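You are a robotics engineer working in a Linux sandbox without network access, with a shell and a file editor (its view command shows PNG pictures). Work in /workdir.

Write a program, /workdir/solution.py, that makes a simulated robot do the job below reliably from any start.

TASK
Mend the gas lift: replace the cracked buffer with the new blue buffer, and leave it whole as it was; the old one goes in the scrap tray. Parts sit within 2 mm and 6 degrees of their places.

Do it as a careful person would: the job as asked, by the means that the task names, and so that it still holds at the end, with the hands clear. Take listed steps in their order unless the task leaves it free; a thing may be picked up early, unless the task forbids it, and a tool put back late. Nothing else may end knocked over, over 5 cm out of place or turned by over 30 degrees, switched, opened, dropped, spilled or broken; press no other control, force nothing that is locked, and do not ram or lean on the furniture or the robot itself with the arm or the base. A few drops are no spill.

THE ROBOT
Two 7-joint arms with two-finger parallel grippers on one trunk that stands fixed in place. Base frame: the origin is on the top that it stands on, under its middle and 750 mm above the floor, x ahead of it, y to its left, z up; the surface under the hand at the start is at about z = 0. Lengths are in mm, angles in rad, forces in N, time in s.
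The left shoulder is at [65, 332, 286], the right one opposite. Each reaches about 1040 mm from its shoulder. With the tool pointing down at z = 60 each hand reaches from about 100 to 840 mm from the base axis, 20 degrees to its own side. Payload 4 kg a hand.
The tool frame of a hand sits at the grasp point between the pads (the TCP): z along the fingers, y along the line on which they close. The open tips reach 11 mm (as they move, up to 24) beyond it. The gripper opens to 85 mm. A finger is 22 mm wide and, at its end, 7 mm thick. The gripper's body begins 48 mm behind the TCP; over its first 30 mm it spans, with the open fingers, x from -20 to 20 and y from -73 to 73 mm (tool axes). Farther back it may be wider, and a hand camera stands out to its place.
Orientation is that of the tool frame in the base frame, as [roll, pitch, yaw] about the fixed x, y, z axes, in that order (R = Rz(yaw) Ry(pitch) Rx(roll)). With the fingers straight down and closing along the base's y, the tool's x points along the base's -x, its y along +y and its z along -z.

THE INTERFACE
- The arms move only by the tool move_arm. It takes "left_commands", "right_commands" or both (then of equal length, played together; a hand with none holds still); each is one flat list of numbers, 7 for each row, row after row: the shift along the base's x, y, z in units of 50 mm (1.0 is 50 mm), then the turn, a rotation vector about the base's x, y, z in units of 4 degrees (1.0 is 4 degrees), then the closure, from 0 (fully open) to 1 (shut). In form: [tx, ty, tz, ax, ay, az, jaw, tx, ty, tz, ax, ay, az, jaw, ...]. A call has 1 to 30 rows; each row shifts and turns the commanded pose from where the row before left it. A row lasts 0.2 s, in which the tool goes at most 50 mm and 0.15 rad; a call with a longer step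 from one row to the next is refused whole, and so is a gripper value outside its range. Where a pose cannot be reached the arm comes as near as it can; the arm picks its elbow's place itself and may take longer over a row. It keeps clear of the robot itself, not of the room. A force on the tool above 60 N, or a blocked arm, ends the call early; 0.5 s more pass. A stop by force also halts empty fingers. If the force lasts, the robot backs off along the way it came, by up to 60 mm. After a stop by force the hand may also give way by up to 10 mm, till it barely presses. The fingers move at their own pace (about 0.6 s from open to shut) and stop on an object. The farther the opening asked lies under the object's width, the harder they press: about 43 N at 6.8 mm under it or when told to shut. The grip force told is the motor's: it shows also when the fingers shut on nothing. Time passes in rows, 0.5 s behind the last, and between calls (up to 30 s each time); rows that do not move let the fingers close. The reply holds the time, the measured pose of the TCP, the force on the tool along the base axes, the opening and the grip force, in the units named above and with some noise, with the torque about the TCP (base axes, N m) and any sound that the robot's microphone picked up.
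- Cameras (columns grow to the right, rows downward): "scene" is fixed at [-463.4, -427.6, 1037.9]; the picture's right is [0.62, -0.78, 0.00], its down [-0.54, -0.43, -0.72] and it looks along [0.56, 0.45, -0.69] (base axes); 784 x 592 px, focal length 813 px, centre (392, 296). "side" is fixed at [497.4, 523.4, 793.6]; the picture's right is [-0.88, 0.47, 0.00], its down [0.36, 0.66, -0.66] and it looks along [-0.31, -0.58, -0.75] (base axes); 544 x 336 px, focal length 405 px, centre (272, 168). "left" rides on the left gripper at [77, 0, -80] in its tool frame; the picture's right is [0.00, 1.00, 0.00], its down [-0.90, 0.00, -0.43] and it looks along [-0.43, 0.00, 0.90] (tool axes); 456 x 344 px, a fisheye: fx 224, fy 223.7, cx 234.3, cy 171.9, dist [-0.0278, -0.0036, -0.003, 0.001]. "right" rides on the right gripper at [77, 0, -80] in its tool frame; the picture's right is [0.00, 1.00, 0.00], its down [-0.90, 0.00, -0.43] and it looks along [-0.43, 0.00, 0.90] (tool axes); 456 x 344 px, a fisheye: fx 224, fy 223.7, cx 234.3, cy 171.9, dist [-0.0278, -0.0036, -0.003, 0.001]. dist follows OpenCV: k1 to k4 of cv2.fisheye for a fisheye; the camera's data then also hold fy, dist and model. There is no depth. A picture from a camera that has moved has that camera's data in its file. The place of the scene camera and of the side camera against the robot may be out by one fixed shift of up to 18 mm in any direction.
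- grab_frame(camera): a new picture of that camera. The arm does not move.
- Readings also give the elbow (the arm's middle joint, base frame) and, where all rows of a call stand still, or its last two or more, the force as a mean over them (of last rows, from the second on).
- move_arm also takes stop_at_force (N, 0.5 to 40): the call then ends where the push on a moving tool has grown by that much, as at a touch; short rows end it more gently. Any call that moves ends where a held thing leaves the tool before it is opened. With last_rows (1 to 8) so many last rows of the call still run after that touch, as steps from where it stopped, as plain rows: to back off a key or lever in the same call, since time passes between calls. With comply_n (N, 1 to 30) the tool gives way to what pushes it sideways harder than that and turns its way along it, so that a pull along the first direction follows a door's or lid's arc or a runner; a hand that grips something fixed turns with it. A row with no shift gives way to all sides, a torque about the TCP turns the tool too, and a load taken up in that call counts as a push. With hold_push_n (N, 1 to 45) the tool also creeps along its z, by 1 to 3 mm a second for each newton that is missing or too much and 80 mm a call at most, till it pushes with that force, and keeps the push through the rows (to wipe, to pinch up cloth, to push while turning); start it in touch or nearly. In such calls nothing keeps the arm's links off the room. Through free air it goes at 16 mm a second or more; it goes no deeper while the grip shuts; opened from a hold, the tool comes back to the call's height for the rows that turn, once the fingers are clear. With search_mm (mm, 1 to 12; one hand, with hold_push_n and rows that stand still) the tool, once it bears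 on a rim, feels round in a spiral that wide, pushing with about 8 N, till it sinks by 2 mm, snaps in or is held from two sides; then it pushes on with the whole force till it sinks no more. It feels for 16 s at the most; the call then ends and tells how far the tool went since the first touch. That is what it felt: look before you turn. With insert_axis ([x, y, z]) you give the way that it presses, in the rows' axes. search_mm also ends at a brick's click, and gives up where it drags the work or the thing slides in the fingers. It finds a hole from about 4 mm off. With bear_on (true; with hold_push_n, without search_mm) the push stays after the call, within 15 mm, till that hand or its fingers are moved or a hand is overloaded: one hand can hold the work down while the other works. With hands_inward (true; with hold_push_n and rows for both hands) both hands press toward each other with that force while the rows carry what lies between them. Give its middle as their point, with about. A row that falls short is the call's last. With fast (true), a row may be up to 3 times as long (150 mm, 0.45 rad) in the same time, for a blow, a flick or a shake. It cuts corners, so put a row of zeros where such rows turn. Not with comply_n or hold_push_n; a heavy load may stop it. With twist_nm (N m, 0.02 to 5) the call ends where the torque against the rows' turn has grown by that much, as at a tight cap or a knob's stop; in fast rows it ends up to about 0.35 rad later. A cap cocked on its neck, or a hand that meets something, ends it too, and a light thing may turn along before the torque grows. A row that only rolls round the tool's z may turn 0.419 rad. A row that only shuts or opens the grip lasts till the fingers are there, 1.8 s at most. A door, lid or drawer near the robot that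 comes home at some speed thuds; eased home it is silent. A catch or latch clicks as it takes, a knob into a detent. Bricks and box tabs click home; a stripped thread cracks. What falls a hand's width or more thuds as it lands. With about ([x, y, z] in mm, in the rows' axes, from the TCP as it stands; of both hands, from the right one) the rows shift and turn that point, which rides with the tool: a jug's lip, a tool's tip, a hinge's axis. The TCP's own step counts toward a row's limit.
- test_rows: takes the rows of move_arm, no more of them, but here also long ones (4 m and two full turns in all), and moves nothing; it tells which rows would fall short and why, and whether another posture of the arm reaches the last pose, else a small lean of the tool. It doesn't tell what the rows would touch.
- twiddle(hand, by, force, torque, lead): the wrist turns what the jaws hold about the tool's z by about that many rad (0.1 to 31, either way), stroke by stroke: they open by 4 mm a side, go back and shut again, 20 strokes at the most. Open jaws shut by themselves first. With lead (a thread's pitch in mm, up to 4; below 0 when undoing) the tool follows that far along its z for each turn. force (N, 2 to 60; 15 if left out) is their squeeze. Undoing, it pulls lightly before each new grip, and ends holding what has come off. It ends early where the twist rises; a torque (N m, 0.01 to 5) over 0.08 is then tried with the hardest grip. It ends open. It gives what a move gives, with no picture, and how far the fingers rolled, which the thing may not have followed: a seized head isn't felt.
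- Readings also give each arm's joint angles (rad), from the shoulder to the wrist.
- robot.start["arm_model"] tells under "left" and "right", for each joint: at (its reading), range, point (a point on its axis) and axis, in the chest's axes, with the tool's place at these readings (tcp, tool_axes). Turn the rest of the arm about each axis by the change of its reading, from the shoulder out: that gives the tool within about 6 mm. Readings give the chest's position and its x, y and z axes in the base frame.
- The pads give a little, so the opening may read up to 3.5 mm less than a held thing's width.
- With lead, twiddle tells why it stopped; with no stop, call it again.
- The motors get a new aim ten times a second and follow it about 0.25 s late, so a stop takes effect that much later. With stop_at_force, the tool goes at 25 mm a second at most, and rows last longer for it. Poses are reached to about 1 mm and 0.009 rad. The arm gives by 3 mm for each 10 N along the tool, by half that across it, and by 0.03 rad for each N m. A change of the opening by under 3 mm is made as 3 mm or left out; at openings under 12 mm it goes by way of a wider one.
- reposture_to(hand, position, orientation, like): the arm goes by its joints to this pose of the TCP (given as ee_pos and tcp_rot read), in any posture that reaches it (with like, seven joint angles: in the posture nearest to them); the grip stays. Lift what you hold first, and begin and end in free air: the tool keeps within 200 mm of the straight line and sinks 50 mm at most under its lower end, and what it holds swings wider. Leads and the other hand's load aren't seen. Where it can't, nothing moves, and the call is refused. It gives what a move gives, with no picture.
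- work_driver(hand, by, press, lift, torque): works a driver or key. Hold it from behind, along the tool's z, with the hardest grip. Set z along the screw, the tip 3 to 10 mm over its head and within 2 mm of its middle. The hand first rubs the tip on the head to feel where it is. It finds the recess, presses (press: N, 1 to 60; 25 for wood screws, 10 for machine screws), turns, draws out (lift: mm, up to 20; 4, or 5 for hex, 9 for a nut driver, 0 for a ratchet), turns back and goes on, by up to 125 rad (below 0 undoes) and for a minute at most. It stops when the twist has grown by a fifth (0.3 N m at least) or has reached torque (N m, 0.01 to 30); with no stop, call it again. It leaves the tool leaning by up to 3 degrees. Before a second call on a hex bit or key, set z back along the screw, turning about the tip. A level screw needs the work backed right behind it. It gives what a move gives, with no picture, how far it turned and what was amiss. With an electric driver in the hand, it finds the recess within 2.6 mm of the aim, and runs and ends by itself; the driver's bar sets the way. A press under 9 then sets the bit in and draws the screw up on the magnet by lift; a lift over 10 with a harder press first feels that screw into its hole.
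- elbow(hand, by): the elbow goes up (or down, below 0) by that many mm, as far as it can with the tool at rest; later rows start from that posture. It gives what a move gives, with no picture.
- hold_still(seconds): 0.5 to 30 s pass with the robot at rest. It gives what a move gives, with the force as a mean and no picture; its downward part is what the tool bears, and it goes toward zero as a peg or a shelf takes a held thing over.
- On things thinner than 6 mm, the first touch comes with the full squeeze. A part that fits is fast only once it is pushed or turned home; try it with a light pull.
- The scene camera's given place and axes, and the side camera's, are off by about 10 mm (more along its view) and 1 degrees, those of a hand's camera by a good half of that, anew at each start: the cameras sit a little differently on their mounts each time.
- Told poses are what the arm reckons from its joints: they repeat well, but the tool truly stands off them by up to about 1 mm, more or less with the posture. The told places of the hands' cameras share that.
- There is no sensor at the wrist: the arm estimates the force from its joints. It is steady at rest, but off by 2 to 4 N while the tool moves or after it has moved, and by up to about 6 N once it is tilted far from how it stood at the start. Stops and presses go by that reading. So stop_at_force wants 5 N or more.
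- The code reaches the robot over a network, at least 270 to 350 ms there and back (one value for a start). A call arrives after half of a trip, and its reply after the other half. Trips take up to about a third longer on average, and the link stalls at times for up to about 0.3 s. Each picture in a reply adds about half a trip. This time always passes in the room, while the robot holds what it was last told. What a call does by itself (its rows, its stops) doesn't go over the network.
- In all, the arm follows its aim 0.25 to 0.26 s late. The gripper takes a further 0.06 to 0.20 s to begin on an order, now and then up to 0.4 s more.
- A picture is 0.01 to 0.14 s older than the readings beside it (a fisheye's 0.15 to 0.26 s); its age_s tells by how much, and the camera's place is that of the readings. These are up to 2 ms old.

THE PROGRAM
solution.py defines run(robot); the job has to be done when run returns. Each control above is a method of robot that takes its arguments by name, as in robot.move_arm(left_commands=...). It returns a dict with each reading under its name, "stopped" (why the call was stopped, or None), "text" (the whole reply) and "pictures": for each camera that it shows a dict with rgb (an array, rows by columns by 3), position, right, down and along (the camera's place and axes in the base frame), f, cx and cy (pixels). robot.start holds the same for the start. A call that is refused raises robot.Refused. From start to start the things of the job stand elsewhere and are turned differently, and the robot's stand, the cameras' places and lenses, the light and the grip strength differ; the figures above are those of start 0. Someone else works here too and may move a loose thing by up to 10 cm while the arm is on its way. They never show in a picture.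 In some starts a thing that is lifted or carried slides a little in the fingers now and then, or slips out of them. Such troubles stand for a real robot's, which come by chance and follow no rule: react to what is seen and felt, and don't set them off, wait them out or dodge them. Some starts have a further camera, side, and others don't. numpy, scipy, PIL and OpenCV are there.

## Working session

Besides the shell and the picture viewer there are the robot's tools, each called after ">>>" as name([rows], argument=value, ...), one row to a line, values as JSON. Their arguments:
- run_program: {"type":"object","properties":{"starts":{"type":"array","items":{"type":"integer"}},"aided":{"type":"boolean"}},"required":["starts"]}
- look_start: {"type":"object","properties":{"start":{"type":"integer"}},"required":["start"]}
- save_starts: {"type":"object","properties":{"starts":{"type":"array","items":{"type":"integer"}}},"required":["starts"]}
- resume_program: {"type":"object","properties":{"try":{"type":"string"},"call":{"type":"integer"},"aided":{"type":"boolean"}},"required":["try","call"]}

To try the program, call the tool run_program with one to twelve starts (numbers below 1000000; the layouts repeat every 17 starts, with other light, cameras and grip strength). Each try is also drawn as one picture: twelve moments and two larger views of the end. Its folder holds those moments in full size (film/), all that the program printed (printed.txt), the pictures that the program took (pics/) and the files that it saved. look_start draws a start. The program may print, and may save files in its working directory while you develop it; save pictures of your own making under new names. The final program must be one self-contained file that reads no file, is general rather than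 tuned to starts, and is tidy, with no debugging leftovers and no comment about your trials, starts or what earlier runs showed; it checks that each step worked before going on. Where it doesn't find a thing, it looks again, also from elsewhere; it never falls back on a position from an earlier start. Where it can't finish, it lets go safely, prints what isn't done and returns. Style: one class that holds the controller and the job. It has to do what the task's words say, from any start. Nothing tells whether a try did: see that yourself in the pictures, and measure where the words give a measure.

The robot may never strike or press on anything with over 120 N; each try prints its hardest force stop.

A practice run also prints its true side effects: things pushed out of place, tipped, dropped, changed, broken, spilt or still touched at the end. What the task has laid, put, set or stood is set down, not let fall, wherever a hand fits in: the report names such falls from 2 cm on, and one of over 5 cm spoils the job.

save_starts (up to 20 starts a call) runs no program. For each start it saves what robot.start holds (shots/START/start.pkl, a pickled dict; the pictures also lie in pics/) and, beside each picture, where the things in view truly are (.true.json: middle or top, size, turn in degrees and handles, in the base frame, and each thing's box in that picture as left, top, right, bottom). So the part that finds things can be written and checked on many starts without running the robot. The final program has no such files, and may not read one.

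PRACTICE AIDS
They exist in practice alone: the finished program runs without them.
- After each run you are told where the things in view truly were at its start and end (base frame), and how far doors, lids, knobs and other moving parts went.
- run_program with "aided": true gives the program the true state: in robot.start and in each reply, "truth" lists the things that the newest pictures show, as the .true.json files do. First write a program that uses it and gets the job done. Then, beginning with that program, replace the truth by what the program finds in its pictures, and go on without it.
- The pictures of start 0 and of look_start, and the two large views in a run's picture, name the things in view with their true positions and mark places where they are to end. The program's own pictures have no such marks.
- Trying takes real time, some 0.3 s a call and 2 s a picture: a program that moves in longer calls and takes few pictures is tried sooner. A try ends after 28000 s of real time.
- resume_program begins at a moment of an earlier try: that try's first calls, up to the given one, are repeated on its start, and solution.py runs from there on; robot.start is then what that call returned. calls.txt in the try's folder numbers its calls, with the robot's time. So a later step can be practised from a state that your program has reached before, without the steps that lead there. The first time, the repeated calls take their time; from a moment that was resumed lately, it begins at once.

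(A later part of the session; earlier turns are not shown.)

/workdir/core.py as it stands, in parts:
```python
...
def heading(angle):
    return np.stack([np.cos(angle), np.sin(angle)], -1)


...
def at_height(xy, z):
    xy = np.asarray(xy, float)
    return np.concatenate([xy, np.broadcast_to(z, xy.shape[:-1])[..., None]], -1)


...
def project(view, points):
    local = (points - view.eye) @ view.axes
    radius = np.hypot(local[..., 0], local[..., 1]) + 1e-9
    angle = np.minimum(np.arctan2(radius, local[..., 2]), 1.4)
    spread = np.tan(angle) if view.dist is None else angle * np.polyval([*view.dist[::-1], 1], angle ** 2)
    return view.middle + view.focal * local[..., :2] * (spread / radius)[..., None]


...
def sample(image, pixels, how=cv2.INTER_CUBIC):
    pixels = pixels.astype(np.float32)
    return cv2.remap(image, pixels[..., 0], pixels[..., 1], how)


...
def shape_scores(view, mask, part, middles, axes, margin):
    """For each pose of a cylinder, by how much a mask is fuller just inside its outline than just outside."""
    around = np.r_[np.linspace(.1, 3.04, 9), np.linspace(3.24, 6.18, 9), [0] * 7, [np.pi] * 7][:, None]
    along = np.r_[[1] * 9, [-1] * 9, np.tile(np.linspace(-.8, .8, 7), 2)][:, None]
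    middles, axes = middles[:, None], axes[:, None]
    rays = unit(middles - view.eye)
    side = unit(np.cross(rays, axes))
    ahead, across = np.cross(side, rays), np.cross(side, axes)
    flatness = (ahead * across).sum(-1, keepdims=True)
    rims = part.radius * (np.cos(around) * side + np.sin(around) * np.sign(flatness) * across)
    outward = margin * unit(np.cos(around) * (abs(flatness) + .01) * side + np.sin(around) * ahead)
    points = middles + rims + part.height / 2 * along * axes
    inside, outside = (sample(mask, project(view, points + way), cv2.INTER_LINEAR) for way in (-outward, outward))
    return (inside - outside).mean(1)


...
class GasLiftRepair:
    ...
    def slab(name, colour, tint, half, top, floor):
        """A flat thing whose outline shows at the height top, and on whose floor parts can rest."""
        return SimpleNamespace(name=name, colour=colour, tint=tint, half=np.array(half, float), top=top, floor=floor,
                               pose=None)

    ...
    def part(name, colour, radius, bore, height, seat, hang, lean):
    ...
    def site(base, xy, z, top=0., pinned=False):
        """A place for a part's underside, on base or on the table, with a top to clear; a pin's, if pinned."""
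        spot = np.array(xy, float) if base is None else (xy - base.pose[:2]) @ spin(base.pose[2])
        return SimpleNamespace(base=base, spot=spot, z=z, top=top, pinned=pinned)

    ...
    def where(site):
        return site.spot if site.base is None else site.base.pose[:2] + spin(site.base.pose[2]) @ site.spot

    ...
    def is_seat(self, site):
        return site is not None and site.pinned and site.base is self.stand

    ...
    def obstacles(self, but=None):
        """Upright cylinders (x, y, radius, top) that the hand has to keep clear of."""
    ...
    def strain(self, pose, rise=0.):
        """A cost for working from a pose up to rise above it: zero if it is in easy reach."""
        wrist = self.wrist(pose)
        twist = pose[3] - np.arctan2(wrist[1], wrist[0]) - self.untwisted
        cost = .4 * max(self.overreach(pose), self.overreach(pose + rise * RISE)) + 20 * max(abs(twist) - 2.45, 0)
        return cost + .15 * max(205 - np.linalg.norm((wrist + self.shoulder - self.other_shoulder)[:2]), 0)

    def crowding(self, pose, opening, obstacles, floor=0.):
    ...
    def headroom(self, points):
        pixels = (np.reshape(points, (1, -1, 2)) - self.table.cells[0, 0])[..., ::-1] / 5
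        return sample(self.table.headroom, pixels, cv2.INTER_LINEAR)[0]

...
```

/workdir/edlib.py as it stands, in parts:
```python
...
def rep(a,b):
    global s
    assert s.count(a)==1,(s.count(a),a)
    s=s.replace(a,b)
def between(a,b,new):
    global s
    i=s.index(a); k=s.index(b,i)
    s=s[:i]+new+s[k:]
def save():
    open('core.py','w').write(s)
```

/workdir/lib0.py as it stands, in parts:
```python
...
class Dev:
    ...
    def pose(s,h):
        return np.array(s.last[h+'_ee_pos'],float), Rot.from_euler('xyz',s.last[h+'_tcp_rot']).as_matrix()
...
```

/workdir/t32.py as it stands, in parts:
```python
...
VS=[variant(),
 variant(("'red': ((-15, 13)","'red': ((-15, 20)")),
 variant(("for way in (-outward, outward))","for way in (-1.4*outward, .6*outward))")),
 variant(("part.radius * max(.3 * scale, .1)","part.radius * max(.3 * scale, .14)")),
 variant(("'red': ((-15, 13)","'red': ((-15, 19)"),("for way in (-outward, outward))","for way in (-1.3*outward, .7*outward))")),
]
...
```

```bash
cd /workdir && sed -n 900,1410p core.py
```

```text
    def overlook(self, xy, z, yaw=None):
        """A view down on a place, from a pose within easy reach near it, with the camera facing along a yaw."""
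        yaws = self.work_yaw + (np.array([0, -.6, .6]) if yaw is None else np.arange(-3, 3.1, .6))
        obstacles, facing = self.obstacles(), heading(self.work_yaw if yaw is None else yaw)
        choices = [np.r_[cell, z, turned, 0] for cell in grid(xy, 120, 20).reshape(-1, 2) for turned in yaws]

        def cost(pose):
            off_centre = np.linalg.norm(pose[:2] - 15 * heading(pose[3]) - xy)
            sight = clear_line(pose[:3] + tool_axes(pose) @ CAMERA, at_height(xy, 10), obstacles[:1])
            return (self.strain(pose) + self.crowding(pose, self.opening, obstacles) + off_centre / 40
                    + np.linalg.norm(heading(pose[3]) - facing) + .1 * max(15 - sight, 0) * (z < ROD_TOP))

        for pose in sorted(choices, key=cost)[:40:4]:
            if self.reachable(self.route(self.aim, pose, self.hang) + self.route(pose, self.home, self.hang)):
                self.travel(pose)
                return self.look()
        raise RuntimeError('a place to look at is out of reach')

    def map_board(self):
        """Finds the pegs and the new buffer."""
        view = self.overlook(self.board.pose[:2], 130)
        self.views.append(view)
        if not self.track(self.board, view):
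            raise RuntimeError('the peg board was not found')
        rims = [(7, 0, False), (7, PEG_SEAT - BOARD_TOP, True), (3, PEG_TOP - BOARD_TOP - 1, True)]
        cells = self.board.pose[:2] + grid((0, 0), 84, 1.5).reshape(-1, 2) @ spin(self.board.pose[2]).T
        scores = rim_scores(view, at_height(cells, BOARD_TOP), rims)
        for _ in range(8):
            xy, score = match_rims(view, cells[scores.argmax()], BOARD_TOP, rims, 1.5)
            scores[np.linalg.norm(cells - xy, axis=1) < 20] = -1
            blue = colour_map([view], 'blue', at_height(grid(xy, 4, 2), PEG_SEAT)).mean()
            self.dev('peg', self.site(self.board, xy, 0).spot, score, blue)  #D
            if score > .14 and blue < .3:
                kind = self.pegs if score > .28 and len(self.pegs) < 5 else self.pins
                kind.append(self.site(self.board, xy, PEG_SEAT, PEG_TOP, True))
        self.map_table()
        for site in self.guesses(self.new_buffer, view)[:1]:
            self.new_buffer.site = self.sight(self.new_buffer, site, view)

    def map_table(self):
        """Notes where the first views showed the bare table top, and how far it is from there to tall things."""
        cells = grid(self.stand.pose, 480, 5)
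        green = np.max([colour_map([view], 'green', at_height(cells, 0)) for view in self.views], 0) > .5
        bare = cv2.morphologyEx(np.uint8(green), cv2.MORPH_CLOSE, np.ones((2, 2), np.uint8)) > 0
        low = bare | (np.min([beyond(slab, cells) for slab in self.slabs], 0) < 25)
        self.table = SimpleNamespace(cells=cells, bare=bare, headroom=distances(low) - distances(~low))

    def headroom(self, points):
        pixels = (np.reshape(points, (1, -1, 2)) - self.table.cells[0, 0])[..., ::-1] / 5
        return sample(self.table.headroom, pixels, cv2.INTER_LINEAR)[0]

    def ground(self, xy):
        """The site on whatever lies under a point: the stand's plate, the board, the tray or the table."""
        for slab in self.slabs:
            if beyond(slab, xy) < 0:
                return self.site(slab, xy, slab.floor, TRAY_RIM * (slab is self.tray))
        return self.site(None, xy, 0.)

    def floors(self, points):
        return np.max([slab.floor * (beyond(slab, points) < 0) for slab in self.slabs], 0)

    def match(self, part, site, view):
        """The best place for a part at about a site, how well its rims match there, and the pixels of its face."""
        span = .75 if self.is_seat(site) else 3 if site.pinned else max(7.5, .6 * part.radius)
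        xy, score = match_rims(view, self.where(site), site.z, part.rims, span)
        return xy, score, project(view, part.face + at_height(xy, site.z))

    def sight(self, part, site, view):
        """The site of a part that shows at or near this one, or None."""
        xy, score, face = self.match(part, site, view)
        self.dev('sight', part.name, 'seat' if self.is_seat(site) else site.z, xy - self.where(site), score, colour_share(view, part.colour, face))  #D
        if part is self.tube:
            seen = score > .3 and openness(view, part, at_height(xy, site.z + part.height / 2), UP) < 1
        else:
            rim, share = (.15, .3) if part.colour != 'steel' else (.2, .7 if site.pinned else .55)
            seen = score > rim and colour_share(view, part.colour, face) > share
        if part.colour == 'brass':
            seen = seen and shows_balls(view, face)
        if part is self.greasy_washer and self.is_seat(site):
            self.dev('lower', self.match(self.lower_washer, self.seat(self.lower_washer), view)[1])  #D
            seen = seen and score > self.match(self.lower_washer, self.seat(self.lower_washer), view)[1]
        if not seen:
            self.dev('not seen')  #D
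            return None
        return site if self.is_seat(site) else self.site(site.base, xy, site.z, site.top, site.pinned)

    def guesses(self, part, view):
        """The sites in a view where a part may be, the likeliest first."""
        metal, obstacles = part.colour in METALS, self.obstacles()
        places = find_circles(view, part.radius, 5 + part.rims[0][1]) if metal else find_blobs(view, part)
        sites = []
        for site in map(self.ground, places):
            xy = self.where(site)
            clear = clear_line(view.eye, at_height(xy, site.z + min(part.height, 30)), obstacles)
            stands_out = part.colour != self.tray.colour or beyond(self.tray, xy) > 15
            if clear > 4 and stands_out and self.headroom(xy) > 15:
                sites.append(site)
        if not metal:
            return sites[:3]
        sites += self.free_pegs(part) if part.colour == 'steel' else []
        matches = [self.match(part, site, view) for site in sites]
        scores = np.array([score / (1 + (colour_share(view, part.colour, face) < .5)) for _, score, face in matches])
        self.dev('guesses', part.name, scores)  #D
        return [sites[index] for index in np.argsort(-scores)[:3] if scores[index] > .2]

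    def examine(self, part, site):
        """Looks closely for a part at about a site. Notes where it is and how it lies, if it is there."""
        xy, z = self.where(site), max(site.top, site.z + part.height) + FINGER + HOVER
        upright_only = part.colour in METALS or site.z >= PEG_SEAT
        if upright_only or part is self.tube:
            view = self.overlook(xy, z)
            if site.pinned:
                self.track(site.base, view)
            part.site, part.axis = self.sight(part, site, view), UP
            if upright_only or part.site:
                return
        views = [self.overlook(xy + way * heading(self.work_yaw + np.pi / 2), max(z, 100)) for way in (-55, 55)]
        tips = [(0, 0), (np.pi / 2, np.pi / 2)] + [(1.15, 1.5)] * (part is self.tube)
        fits = [fit_shape(views, part, xy, self.floors, tip) for tip in tips]
        score, middle, axis = fits[np.argmax([fit[0] - doubt for fit, doubt in zip(fits, (0, .025, .125))])]
        self.dev('shape', part.name, np.array([fit[0] for fit in fits]), middle, axis)  #D
        if score < .35:
            return
        if not part.bore:
            axis = axis * self.closed_way(part, middle, axis, views)
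        site = self.ground(middle[:2])
        part.site, part.axis = self.site(site.base, middle[:2], middle[2] - depth(part, axis), site.top), axis

    def closed_way(self, part, middle, axis, views):
        """1 if an axis points to the closed end of the cap or the tube, else -1."""
        if axis[2] == 1:
            first, other = np.mean([openness(view, part, middle, axis) for view in views]), 1
        else:
            first, other = (openness(self.overlook((middle + (part.height / 2 + 40) * end)[:2], middle[2] + 75,
                                                   np.arctan2(-end[1], -end[0])), part, middle, end)
                            for end in (axis, -axis))
        self.dev('openness', first, float(other))  #D
        return 1 if first < other else -1

    def search(self, part):
        """Yields the sites where a lost part may be: first where it is likely, then from views all over the table."""
        yield from part.leads
        part.stray = True
        if part is self.pair:
            return
        if part is self.tube:
            yield self.site(self.stand, self.where(self.rod), ROD_TOP + 2 - part.height, ROD_TOP)
        around = self.stand.pose[:2] + min(150 + 7 * part.effort, 320) * heading(np.arange(6) * np.pi / 3 + part.effort)
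        tried = []
        for xy in (self.stand.pose[:2], self.board.pose[:2], self.tray.pose[:2], *around):
            try:
                view = self.overlook(xy, CRUISE[0] + 20)
            except RuntimeError:
                continue
            for slab in self.slabs:
                self.track(slab, view)
            for site in self.guesses(part, view):
                if all(np.linalg.norm(self.where(site) - place) > 10 for place in tried):
                    tried.append(self.where(site))
                    yield site

    def find(self, part):
        """Looks for a lost part. If it is nowhere to be seen, whatever may be hiding it is seen to next."""
        self.opening = FULL_OPENING
        for site in self.search(part):
            self.examine(part, site)
            if part.site:
                fallen = self.is_tipped(part) or self.is_flat(part, part.site)
                part.stray = (part.stray or fallen) and not part.site.pinned
                return
        if part is self.pair:
            self.parts[4:5] = self.bearing, self.lower_washer
            self.lower_washer.leads = part.leads
            return
        for other in self.loose_parts():
            other.stray |= self.covers(other, part)
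        if part is self.greasy_washer and self.is_seat(self.pair.site):
            self.pair.site, self.pair.leads = None, [self.pair.site]
        raise RuntimeError(f'the {part.name} was not found')

    def covers(self, other, part):
        """Whether another part stands where a lost one is expected."""
        if part.site or not part.leads or not other.site or other.site.pinned:
            return False
        return np.linalg.norm(self.where(other.site) - self.where(part.leads[0])) < other.radius

    # Places for parts

    def room(self, xy, but=None):
        """The distance from a point to the nearest thing."""
        things = self.obstacles(but)
        return (np.linalg.norm(things[:, :2] - xy, axis=1) - things[:, 2]).min()

    def free_pegs(self, part):
        """The pegs with room for a part round them."""
        return [peg for peg in self.pegs if all(
            np.linalg.norm(self.where(peg) - self.where(other.site)) > other.radius + part.radius + 6
            for other in self.loose_parts() if other is not part)]

    def parking(self, part):
        """Free places where a part can wait: pegs for washers, the table for the tube, else the bare board.

        The greasy washer may cling inside the tube and drop when that is set down. So the tube is first stood
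        over the cap, whose top catches the washer where the fingers can get round it.
        """
        if self.is_tipped(part):
            return self.free_table(part)
        if part is self.old_buffer:
            return [self.ground(self.tray.pose[:2])]
        if part is self.tube:
            catcher = self.cap.site
            if self.is_seat(self.greasy_washer.site) and catcher and (
                    self.room(self.where(catcher), self.cap) > part.radius + 3):
                return [self.site(catcher.base, self.where(catcher), catcher.z, catcher.z + self.cap.height + 2)]
            return self.free_table(part)
        if part.colour == 'steel' or part is self.pair:
            return self.free_pegs(part)
        cells = self.board.pose[:2] + grid((0, 0), 70, 5).reshape(-1, 2) @ spin(self.board.pose[2]).T
        rooms = np.array([self.room(xy) for xy in cells])
        costs = [self.strain(np.r_[xy, 35, self.work_yaw, 0], 150 if part is self.cap else 40) + .2 * max(42 - room, 0)
                 + 50 * (room < part.radius + 7) + 50 * (part is self.cap and room < 31)
                 for xy, room in zip(cells, rooms)]
        return self.best_of(self.board, BOARD_TOP, 40, cells, costs)

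    def free_table(self, part):
        cells, free = self.table.cells, self.table.bare.copy()
        for slab in self.slabs:
            free[beyond(slab, cells) < 0] = False
        for other in self.loose_parts():
            free[np.linalg.norm(cells - self.where(other.site), axis=-1) < 50] &= other is part and self.is_tipped(part)
        room, headroom = (field[::4, ::4].ravel() for field in (distances(free), self.table.headroom))
        cells = cells[::4, ::4].reshape(-1, 2)[room > 50]
        cramped = (np.maximum(95 - room, 0) + 1.5 * np.maximum(125 - headroom, 0))[room > 50]
        posts = np.array([self.shoulder[:2], self.other_shoulder[:2], (0, 0)])
        costs = [self.strain(np.r_[xy, FINGER, self.work_yaw, 0], 300) + .05 * lack
                 + .03 * max(240 - np.linalg.norm(xy - posts, axis=1).min(), 0)
                 + .003 * np.linalg.norm(xy - self.stand.pose[:2]) for xy, lack in zip(cells, cramped)]
        return self.best_of(None, 0., 70, cells, costs)

    def best_of(self, base, z, apart, cells, costs):
        """Sites at the cheapest few cells that lie well apart."""
        chosen = []
        for index in np.argsort(costs):
            if len(chosen) < 3 and costs[index] < min(costs) + 4 and all(
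                    np.linalg.norm(cells[index] - xy) > apart for xy in chosen):
                chosen.append(cells[index])
        self.dev('sites', np.array(chosen), min(costs))  #D
        return [self.site(base, xy, z) for xy in chosen]

    # Handling

    def look_at(self, site):
        """A view from above a site. It is an error if the thing that bears the site has been moved."""
        view, expected = self.look(), self.where(site)
        if site.base and not (self.track(site.base, view) and np.linalg.norm(self.where(site) - expected) < 25):
            raise RuntimeError(f'the {site.base.name} is not where it was')
        return view

    def pick(self, part, pose):
        """Grips a part and lifts it. A flat washer often escapes; it is then left for another try."""
        width, flat = self.grip_at(part, pose).width, self.is_flat(part, part.site)
        self.opening = self.opening_for(width)
        self.travel(pose + self.lift_at(part, part.site) * RISE, part.stray)
        view = self.look() if part.stray else self.look_at(part.site)
        site, part.leads = part.site, [part.site]
        if not self.is_tipped(part):
            site = part.site = self.sight(part, site, view)
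        if site is None:
            raise RuntimeError(f'the {part.name} is not where it was')
        pose = self.grasp_pose(part, *pose[3:])
        offset = [0, np.median(self.jaw_middles)]
        above = np.r_[pose[:2] + (self.aim - np.r_[view.tool, 0, 0])[:2] - spin(pose[3]) @ offset, self.aim[2:]]
        self.play(self.steps([above - 8 * RISE], 10))
        if self.feel_down(pose[2] - 3 * flat, [pose[2] - 2 * (not flat)]):
            if self.aim[2] > pose[2] + 3:
                part.site = part.site if site.pinned else None
                raise RuntimeError(f'something is in the way of the {part.name}')
            self.play([self.aim + (-1 if flat else 1.3) * RISE])
        self.set_jaws(*np.repeat(width + np.array([3, -1, -5] if flat else [6, 2.5, -1, -7]),
                                 [2, 2, 4] if flat else [2, 2, 3, 4]))
        self.dev('grip', part.name, self.read('width'), self.read('finger_force'), self.read('force'), self.read('ee_pos') - pose[:3], offset)  #D
        too_wide = self.read('width') > width + 1.5
        if too_wide or self.read('width') < max(width - 3.5, self.opening + 2):
            if flat:
                self.set_jaws(*[self.opening_for(width)] * 3)
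                self.move(above, stride=10)
                return
            part.trim = np.clip(part.trim + (.9 if too_wide else -.9), -1.8, 1.8)
            part.site = part.site if site.pinned else None
            raise RuntimeError(f'the {part.name} was not gripped')
        self.grip = self.grip_at(part, np.r_[pose[:2], self.aim[2:]])
        self.held, self.hang, part.site, part.leads = part, self.aim[2] - site.z, None, [site]
        self.lift(part, site)

    def lift(self, part, site):
        """Lifts the gripped part off its site. If the cracked buffer clings to it, it is set back for another try."""
        start = self.aim
        self.play(self.steps([start + 16 * RISE], 1 if part is self.cap else 2))
        self.dev('lifted', self.read('force'), self.read('ee_pos') - self.aim[:3])  #D
        on_buffer = site.z == self.lower_washer.seat and self.is_seat(self.old_buffer.site)
        if on_buffer and part.effort < PATIENCE / 4 and not self.buffer_stays():
            self.feel_down(start[2] - 4, [start[2]])
            self.let_go()
            part.site = site
        self.move(start + self.lift_at(part, site) * RISE, stride=12)

    def buffer_stays(self):
        """Whether the foot of the cracked buffer still shows at its seat, on the camera's side."""
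        self.move(self.aim)
        view, buffer = self.look(), self.old_buffer
        foot = self.where(buffer.site) - .8 * buffer.radius * heading(self.aim[3] + np.linspace(-.5, .5, 9))
        self.dev('foot', colour_share(view, buffer.colour, project(view, at_height(foot[None], buffer.seat + 2))))  #D
        return colour_share(view, buffer.colour, project(view, at_height(foot[None], buffer.seat + 2))) > .4

    def in_hand(self, view):
        """Where the held part is seen between the fingers, and whether it still sits as it was gripped."""
        part, turn, z = self.held, spin(self.aim[3]), view.tool[2] - self.hang
        gripped = (view.tool + tool_axes(self.aim) @ self.grip.middle)[:2]
        if self.is_tipped(part):
            return gripped, False
        xy, score = match_rims(view, gripped, z, part.rims, 9)
        along, across = (xy - gripped) @ turn
        self.dev('in hand', part.name, along, across, score, self.read('width'))  #D
        if score < .17 or abs(across) > 3.2 or along < -2.6:
            return gripped, False
        self.jaw_middles.append(across)
        return gripped + turn @ [along, np.median(self.jaw_middles)], along < 3.5

    def put(self, part, site, pose):
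        pose = self.put_pose(part, self.grip, site, *pose[3:])
        self.hang, part.leads = pose[2] - site.z, [site, *part.leads[:1]]
        self.travel(pose + self.lift_at(part, site) * RISE, self.is_tipped(part))
        view = self.look_at(site)
        xy, true_grip = self.in_hand(view)
        if self.is_seat(site) and not true_grip:
            raise RuntimeError(f'the {part.name} has slid in the fingers')
        pose[:2] = self.where(site) + view.tool[:2] - xy
        self.play(self.steps([pose + (self.aim[2] - pose[2] - 8) * RISE], 10))
        if site.pinned:
            self.thread(part, site, pose)
        elif not self.feel_down(pose[2] - 12, [pose[2]]) or self.aim[2] > pose[2] + 16:
            raise RuntimeError(f'the {part.name} did not come down on free ground')
        self.let_go()
        doubtful = not site.pinned and (part.stray or not true_grip)
        part.site, part.leads, part.stray = site, [site], False
        washer = self.greasy_washer
        if part is self.tube and not site.pinned and self.is_seat(washer.site):
            under = self.site(site.base, self.where(site), site.z + self.cap.height * bool(site.top))
            washer.site, washer.leads = None, [under, washer.site]
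        self.move(self.aim + self.lift_at(part, site) * RISE, stride=12)
        part.site = None if doubtful else self.sight(part, site, self.look_at(site))

    def thread(self, part, site, pose):
        """Lowers the held part over the rod or a peg, down to the pose, feeling for the hole where it catches."""
        entry = site.top + self.hang - (125 if part is self.tube else 0)
        slack = 3 if self.is_seat(site) else 4.5
        for attempt in range(3):
            if attempt:
                self.press(8, search_mm=4, insert_axis=[0, 0, -1])
            if self.aim[2] > pose[2] + slack:
                self.feel_down(pose[2] - 8, [entry, pose[2]])
            short = self.read('ee_pos')[2] - pose[2]
            self.dev('down', attempt, short, self.aim[2] - entry, self.read('force'))  #D
            if -5 < short < slack:
                return
            if short < 0:
                break
        raise RuntimeError(f'the {part.name} did not go down to its place')

    def let_go(self):
        self.held, self.hang = None, FINGER
        self.set_jaws(*np.repeat([self.grip.width + 3, self.opening_for(self.grip.width)], 3))

    def carry(self, part, targets):
        """Brings a part, which may be in the hand already, to the handiest of the targets."""
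        target, start, end = self.plan(part, targets)
        if not self.held:
            self.heard = []
            self.pick(part, start)
        if self.held:
            self.put(part, target, end)

    def cap_is_fast(self):
        return [sound for sound in self.heard if sound != 'thud'][-1:] == ['snap']

    def press_cap(self):
        """Presses the cap home with the shut fingers. If it won't snap, it is taken off to be set on anew."""
        site = self.cap.site
        poses = [self.grasp_pose(self.cap, yaw, 0) for yaw in self.yaws(12)]
        yaw = self.easiest(self.cap, site, 0, poses, self.work_yaw)[0][1][3]
        top = site.z + self.cap.height + FINGER
        self.opening = 0.
        self.travel(np.r_[self.where(site), top + HOVER, yaw, 0])
        self.look_at(site)
        self.move(np.r_[self.where(site), top + 12, yaw, 0], stride=10)
        for attempt in range(2):
            if not self.cap_is_fast() and self.feel_down(top - 6, [top, top + 1]):
                self.dev('cap top', self.aim[2] - top)  #D
                self.press(45)
                self.dev('pressed', self.aim[2] - top, self.read('force'))  #D
                self.move(np.r_[self.where(site), top + 12, yaw, 0], stride=10)
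        self.move(np.r_[self.where(site), top + HOVER, yaw, 0], stride=10)
        if not self.cap_is_fast():
            self.carry(self.cap, self.parking(self.cap))
            raise RuntimeError('the cap did not snap home')

    def back_off(self):
        """Rises clear of everything after a mishap, and looks where the stand, the board and the tray are."""
        if not self.held:
            self.set_jaws(*[min(self.opening + 18, FULL_OPENING)] * 4)
        over_rod = np.linalg.norm(self.aim[:2] - self.stand.pose[:2]) < 60
        pose = np.r_[self.aim[:2], ROD_TOP + HOVER + self.hang if over_rod else CRUISE[0], self.aim[3:]]
        while not over_rod and pose[2] > self.aim[2] + 40 and not self.reachable([pose]):
            pose[2] -= 30
        self.move(pose, stride=12)
        if not self.held and self.can_travel(self.home):
            self.travel(self.home)
        view = self.look()
        for thing in self.slabs:
            self.track(thing, view)

    # The job

    def to_fit(self):
        """The parts that still have to go on the rod, from the bottom up."""
        return [part for part in self.parts[::-1] if part is not self.old_buffer and not self.is_seat(part.site)]

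    def next_step(self):
        """The part to see to next and what to do with it, from where all parts are; None when all is done."""
        def bring(part, targets):
            return part, lambda: self.carry(part, targets(part))

        if self.held:
            return bring(self.held, self.parking)
        if self.covers(self.tube, self.greasy_washer):
            return bring(self.tube, self.free_table)
        for part in (self.tube, *sorted(self.parts, key=lambda part: part.effort)):
            if part.site is None:
                return part, lambda: self.find(part)
            if part.stray:
                return bring(part, self.parking)
        if self.old_buffer.site.base is not self.tray:
            return bring(next(part for part in self.parts if self.is_seat(part.site) or part is self.old_buffer),
                         self.parking)
        for part in self.to_fit():
            return bring(part, lambda _: [self.seat(part)])
        return None if self.cap_is_fast() else (self.cap, self.press_cap)

    def prepare(self):
        self.survey()
        self.choose_arm()
        self.calibrate()
        self.map_board()

    def mend(self):
        shaken = False
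        while step := self.next_step():
            part, action = step
            part.effort += 1
            if part.effort > PATIENCE:
                raise RuntimeError(f'all tries with the {part.name} have failed')
            try:
                if shaken:
                    shaken = False
                    self.back_off()
                else:
                    action()
            except (RuntimeError, self.robot.Refused) as mishap:
                self.dev('MISHAP', mishap, self.read('width'), self.aim)  #D
                self.robot.grab_frame(camera=self.hand); self.dev_picture()  #D
                print(f'Trying again because {mishap}.')
                part.effort += 2
                part.stray |= part is self.held
                shaken = True
        self.move(self.aim + 40 * RISE)

    def give_up(self):
        """Sets down what is held, wherever the hand is, and rises clear."""
        try:
            if self.held:
                self.feel_down(self.hang - 5, [self.hang])
                self.let_go()
            self.back_off()
        except (RuntimeError, self.robot.Refused) as trouble:
            print(f'The hand may not be clear: {trouble}.')

    def left_to_do(self):
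        jobs = ['put the cracked buffer in the scrap tray'] * (
            self.old_buffer.site is None or self.old_buffer.site.base is not self.tray)
        jobs += [f'fit the {part.name}' for part in self.to_fit()]
        return ', '.join(jobs or ['press the cap home'])

    def run(self):
        try:
            self.prepare()
            self.mend()
            print('The gas lift is mended.')
        except (RuntimeError, self.robot.Refused) as trouble:
            if self.rod:
                self.give_up()
            print(f'Stopped because {trouble}. Not done: {self.left_to_do()}.')


def run(robot):
    GasLiftRepair(robot).run()
```

```bash
cd /workdir && cat edlib.py && cat pdrop.py && cat p18.py && cat devtail.py && cat lg.sh
```

```text
s=open('core.py').read()
def rep(a,b):
    global s
    assert s.count(a)==1,(s.count(a),a)
    s=s.replace(a,b)
def between(a,b,new):
    global s
    i=s.index(a); k=s.index(b,i)
    s=s[:i]+new+s[k:]
def save():
    open('core.py','w').write(s)
NAMES={'new buffer':'blue buffer','cracked buffer':'cracked buffer','cap':'retaining cap','tube':'outer tube','bearing':'ball bearing'}
class _Spy(_Counting):
    truth=()
    def __getattr__(self,name):
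        def call(**kw):
            self.calls+=1; r=getattr(self.inner,name)(**kw)
            if name=='grab_frame': self.truth=r.get('truth',[])
            return r
        return call
class _Drop(_Dev):
    drop=None; until=None
    def spy(self):
        c=self.robot.calls; st=self.robot.start; self.robot=_Spy(self.robot.inner); self.robot.calls=c; self.robot.start=st
    def told(self,part): return [(np.round(t['centre'],1).tolist(),t['tilt']) for t in self.robot.truth if t['name']==NAMES.get(part.name,'thrust washer')]
    def examine(self,part,site):
        super().examine(part,site)
        self.dev('EXAM',part.name,self.where(site),'->',*((self.middle(part),part.axis) if part.site else (None,)),'TRUE',self.told(part))
    def wants_drop(self,part): return False
    def travel(self,goal,gently=False):
        if self.held and self.wants_drop(self.held):
            way=self.steps(self.route(self.aim,goal,self.hang),35)+[goal]*3
            k=int(self.random.uniform(.1,.8)*len(way)); way=way[:k+5]
            if len(way)>30: self.play(way[:-30]); k-=len(way)-30; way=way[-30:]
            rows=self.rows(way)
            for r in rows[max(k-1,0):]: r[6]=1-(self.grip.width+12)/85
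            self.drive(rows+[[0]*6+self.rows([self.aim])[0][6:]]*0); self.aim=way[-1].copy(); self.axes=tool_axes(self.aim); self.follow_tool()
            self.set_jaws(*[self.opening]*5); self.dev('DROP',self.held.name,way[min(k+1,len(way)-1)]); self.check_grip()
        super().travel(goal,gently)
    def next_step(self):
        if self.until and self.until(): return None
        return super().next_step()
    def settled(self): return not self.held and all(p.site and not p.stray and not self.is_tipped(p) and not self.is_flat(p,p.site) for p in self.parts)
class _P(_Drop):
    victim=None; count=0
    def wants_drop(self,part):
        if self.victim and part.name.startswith(self.victim[0]):
            self.count+=1
            return self.count==self.victim[1]
        return False
def run(robot):
    j=_P(robot); j.spy()
    key=int(abs(robot.start['pictures']['scene']['position'][0])*100+abs(robot.start['pictures']['scene']['position'][1])*10)
    j.random=np.random.default_rng(key)
    choices=[('cap',1),('cap',2),('top washer',1),('top washer',2),('tube',1),('tube',2),('tube',3),('upper washer',1),('bearing',1),('bearing',2),('cracked',1),('new',1)]
    j.victim=choices[j.random.integers(len(choices))]
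    j.dev('VICTIM',j.victim)
    j.run(); j.dev('END')

import pickle
np.set_printoptions(precision=2, suppress=True, linewidth=200)
class _Counting:
    def __init__(self, robot):
        self.inner, self.calls, self.start, self.Refused = robot, 0, robot.start, robot.Refused
    def __getattr__(self, name):
        def call(**kw):
            self.calls += 1
            return getattr(self.inner, name)(**kw)
        return call
class _Dev(GasLiftRepair):
    n = 0
    def __init__(self, robot):
        super().__init__(_Counting(robot))
    def dev(self, *a):
        def f(x):
            if isinstance(x, (float, np.floating)): return '%.2f' % x
            if isinstance(x, np.ndarray): return '[' + ' '.join('%.2f' % v for v in x.ravel()) + ']'
            if isinstance(x, tuple): return ' '.join(f(v) for v in x)
            if isinstance(x, dict): return ' '.join(k + ' ' + f(v) for k, v in x.items())
            return str(x)
        with open('log.txt', 'a') as o: o.write('%.0f c%d p%d ' % (self.reading['time_s'], self.robot.calls, self.n) + ' '.join(f(x) for x in a) + '\n')
    def dev_picture(self):
        self.n += 1
        with open('poses.txt', 'a') as o: o.write(repr((self.n, self.hand, self.mount.tolist(), self.aim.tolist(), float(self.hang), self.held.name if self.held else None, self.read('joint angles'), self.read('elbow'))) + '\n')
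    def dev_text(self):
        for l in self.reading['text'].split('\n'):
            if not l.startswith(('left_', 'right_', 'chest', 'time_s', 'left joints', 'right joints', 'stops so far')) and 'as much as was asked' not in l and l.strip(): self.dev('TEXT', l[:160])
    def dev_save(self):
        if not getattr(self, 'saved', False):
            pickle.dump(({k: v for k, v in dict(self.robot.start).items() if k != 'pictures'}, self.views), open('first.pkl', 'wb'))
            self.saved = True
        with open('states.pkl', 'ab') as o:
            pickle.dump((self.robot.calls, {k: (dict(v) if k == 'reading' else v) for k, v in vars(self).items() if k not in ('robot', 'views', 'saved', 'n', 'until', 'holds', 'table')}), o)
    def next_step(self):
        self.dev_save(); step = super().next_step()
        self.dev('STEP', step[0].name if step else None)
        return step
    def truth(self, *names):
        r = self.robot.grab_frame(camera=self.hand); self.dev_picture()
        return [(t['name'], t.get('centre'), t.get('tilt')) for t in r.get('truth', []) if any(n in t['name'] for n in names)]
def resume(robot, folder, call, cls=None):
    cls = cls or _Dev; j = cls.__new__(cls); j.robot = _Counting(robot); j.robot.calls = call
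    j.robot.start, j.views = pickle.load(open(f'/workdir/runs/{folder}/first.pkl', 'rb'))
    with open(f'/workdir/runs/{folder}/states.pkl', 'rb') as f:
        while True:
            c, state = pickle.load(f)
            if c == call: break
    vars(j).update(state)
    return upgrade(j)
def run(robot):
    j = _Dev(robot); j.run(); j.dev('END')
def upgrade(j):
    """Bring a state pickled by an older version up to date."""
    j.slabs = j.stand, j.board, j.tray
    for slab, floor in zip(j.slabs, (PLATE_TOP, BOARD_TOP, TRAY_FLOOR)): slab.floor = floor
    j.random = np.random.default_rng(0); j.grip = getattr(j, 'grip', None)
    for p in j.parts:
        for k, v in dict(axis=UP, stray=False, effort=0, bore=PARTS.get(p.name,(0,0,5.))[2]).items(): vars(p).setdefault(k, v)
    if not hasattr(j, 'pair'):
        j.bearing, j.lower_washer = j.parts[4:6]; j.pair = j.stacked(j.bearing, j.lower_washer)
        if j.is_seat(j.bearing.site) and j.is_seat(j.lower_washer.site): j.parts[4:6] = [j.pair]
    if not hasattr(j, 'home'): j.home = np.r_[j.stand.pose[:2], 265, j.work_yaw, 0]
    if not getattr(j, 'table', None): j.map_table()
    return j
grep -v "track\|peg \[\|sites\|lifted\|STEP\|guesses\|calibration\|rod offset\| arm \| fold \|survey" $1/log.txt | sed 's/\.\([0-9]\)[0-9]/.\1/g; s/\.0\b//g' | cut -c1-${2:-200}
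```

```bash
cd /workdir && cat > e1.py <<'EOF'
from edlib import *
rep("'red': ((-15, 13)", "'red': ((-15, 19)")
rep("""    inside, outside = (sample(mask, project(view, points + way), cv2.INTER_LINEAR) for way in (-outward, outward))
""", """    inside, outside = (sample(mask, project(view, points + way * outward), cv2.INTER_LINEAR) for way in (-1.3, .7))
""")
rep("""    def ground(self, xy):
""", """    def in_the_open(self, xy):
        \"\"\"Whether nothing tall stands at a point or between it and the stand.\"\"\"
        return self.headroom(np.linspace(self.stand.pose[:2], xy, 30)).min() > 15

    def ground(self, xy):
""")
rep("stands_out and self.headroom(xy) > 15:", "stands_out and self.in_the_open(xy):")
rep("""        around = self.stand.pose[:2] + min(150 + 7 * part.effort, 320) * heading(np.arange(6) * np.pi / 3 + part.effort)
        tried = []
        for xy in (self.stand.pose[:2], self.board.pose[:2], self.tray.pose[:2], *around):
""", """        places, tried = [slab.pose[:2] for slab in self.slabs], []
        for way in min(150 + 7 * part.effort, 320) * heading(np.arange(6) * np.pi / 3 + part.effort):
            places += [xy for xy in places[0] + np.outer([1, .7, .4], way) if self.in_the_open(xy)][:1]
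        for xy in places:
""")
rep("""        return cost + .15 * max(205 - np.linalg.norm((wrist + self.shoulder - self.other_shoulder)[:2]), 0)
""", """        cost += .15 * max(170 - np.linalg.norm((pose[:3] - self.shoulder)[:2]), 0)
        return cost + .15 * max(205 - np.linalg.norm((wrist + self.shoulder - self.other_shoulder)[:2]), 0)
""")
rep("at_height(xy, 10), obstacles[:1])", "at_height(xy, 10), obstacles[obstacles[:, 3] > 100])")
rep("""            if self.is_seat(self.greasy_washer.site) and catcher and (
""", """            if self.is_seat(self.greasy_washer.site) and catcher and not part.stray and (
""")
rep("or self.aim[2] > pose[2] + 16:", "or self.aim[2] > pose[2] + (7 if true_grip else 16):")
rep("""                part.stray = (part.stray or fallen) and not part.site.pinned
                return
""", """                part.stray = (part.stray or fallen) and not part.site.pinned
                self.tube.stray |= part.stray and self.stands_at(self.tube, part.site, 70)
                return
""")
rep("""            other.stray |= self.covers(other, part)
""", """            other.stray |= other is self.tube or self.covers(other, part)
""")
between("    def covers(self, other, part):", "    # Places for parts", '''    def stands_at(self, part, site, distance):
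        """Whether a part stands loose within a distance of a site."""
        loose = part.site is not None and not part.site.pinned
        return loose and np.linalg.norm(self.where(part.site) - self.where(site)) < distance

    def covers(self, other, part):
        """Whether another part stands where a lost one is expected."""
        return part.site is None and any(self.stands_at(other, lead, other.radius) for lead in part.leads[:1])

''')
save()
EOF
python3 e1.py && sh lg.sh runs/056_start16 170 | tail -60
```

```text
375 c190 p36 in hand upper washer -0.3 0.4 0.2 25.5
382 c192 p36 touch [-20.9 0.1]
382 c192 p36 down 0 0.1 -20.9 [0.9, 1.4, 1.9]
387 c195 p37 sight upper washer seat [-0.5 -0.2] 0.3 1
387 c195 p37 lower 0.2
387 c196 p37 plan tube 0 [306.9 -65 127 1.7 0] [287 -265.7 192 1.7 0]
392 c199 p38 sight tube 0 [0 0.6] 0.5 1
400 c202 p38 grip tube 49.7 23.2 [0.6, 1.5, 1] [0.6 0.1 -0.3] [0, np.float64(0.2873254091235055)]
408 c207 p39 in hand tube -0.3 0.2 0.3 49.7
422 c210 p39 touch [-19.8 -0.8]
422 c210 p39 down 0 -0.8 -19.8 [1.6, 2.6, -2.4]
430 c213 p40 sight tube seat [-0.4 -0.5] 0.4 1
430 c214 p40 plan top washer 0 [494.9 -317.7 38.5 1.7 0] [286.9 -265.7 216.5 1.7 0]
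437 c217 p41 sight top washer 18 [0 0] 0.3 1
444 c220 p41 grip top washer 25.5 24.5 [1, 1.8, 2.2] [0.5 -0.6 0.8] [0, np.float64(0.2928106661186283)]
454 c225 p42 in hand top washer 0 0.2 0.2 25.5
461 c227 p42 touch [-13 -0]
461 c227 p42 down 0 -0 -13 [2.4, 1.6, 1.8]
466 c230 p43 sight top washer seat [-0.5 0] 0.5 1
466 c231 p43 plan cap 0 [464 -461.8 35.5 1.7 0] [287.1 -265.9 225.5 1.7 0]
472 c234 p44 sight cap 9 [0.7 2.8] 0.5 0.9
480 c237 p44 grip cap 19.6 25.5 [0.9, 1, 1.8] [0.6 0.2 -0.6] [0, np.float64(0.282198017522905)]
491 c240 p44 TEXT heard: thud
493 c241 p44 DROP cap [287.1 -265.9 263.5 1.7 0]
493 c241 p44 MISHAP the cap slipped out of the fingers 12.9 [288.1 -265.9 263.5 1.7 0]
505 c252 p47 sight cap seat [0 -0.4] 0.1 0
505 c252 p47 not seen
505 c252 p47 EXAM cap [286.6 -266] -> None TRUE [([311, -304, 24], 90)]
515 c260 p49 shape cap [0 0] [468.7 -465.3 16] [-0 -0 1]
515 c260 p49 EXAM cap [463.3 -457.9] -> None TRUE [([311, -304, 24], 90)]
534 c272 p52 shape cap [0.3 0.3] [310.4 -297.6 21] [-0 0 1]
534 c272 p52 EXAM cap [310.1 -301.1] -> None TRUE [([311, -304, 24], 90)]
575 c310 p59 MISHAP the cap was not found 85 [332.2 -432.2 280 1.7 0]
588 c321 p62 sight cap seat [-0.2 0.2] 0.1 0
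588 c321 p62 not seen
588 c321 p62 EXAM cap [287.2 -265.8] -> None TRUE [([311, -304, 24], 90)]
598 c329 p64 shape cap [0 0] [469 -465.2 16] [-0 -0 1]
598 c329 p64 EXAM cap [463.6 -457.8] -> None TRUE [([311, -304, 24], 90)]
617 c341 p67 shape cap [0.3 0.3] [310.5 -300.3 21] [-0 0 1]
617 c341 p67 EXAM cap [309.9 -302] -> None TRUE [([311, -304, 24], 90)]
660 c379 p74 MISHAP the cap was not found 85 [91.1 -146.6 280 2.3 0]
674 c390 p77 sight cap seat [-0.8 -1.5] 0.1 0
674 c390 p77 not seen
674 c390 p77 EXAM cap [286.3 -267.2] -> None TRUE [([311, -304, 24], 90)]
685 c398 p79 shape cap [0 0] [467.9 -466.5 16] [-0 -0 1]
685 c398 p79 EXAM cap [462.5 -459.1] -> None TRUE [([311, -304, 24], 90)]
703 c410 p82 shape cap [0.3 0.3] [308.7 -298.4 21] [-0 -0 1]
703 c410 p82 EXAM cap [309 -303.8] -> None TRUE [([311, -304, 24], 90)]
752 c450 p89 MISHAP the cap was not found 85 [515.8 -153.5 280 1.7 0]
766 c461 p92 sight cap seat [-0.2 -0.5] 0 0
766 c461 p92 not seen
766 c461 p92 EXAM cap [287 -265.9] -> None TRUE [([311, -304, 24], 90)]
776 c469 p94 shape cap [0 0] [468.8 -465 16] [-0 -0 1]
776 c469 p94 EXAM cap [463.4 -457.6] -> None TRUE [([311, -304, 24], 90)]
795 c481 p97 shape cap [0.3 0.3] [310.4 -297.4 21] [-0 0 1]
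795 c481 p97 EXAM cap [309 -301.1] -> None TRUE [([311, -304, 24], 90)]
831 c505 p103 shape cap [0.3 0.3] [311 -297.9 21] [0 0 1]
831 c505 p103 EXAM cap [301 -307.3] -> None TRUE [([311, -304, 24], 90)]
857 c533 p105 MISHAP the cap was not found 85 [174.2 -300.4 279.9 1.9 0]
882 c557 p113 END
```

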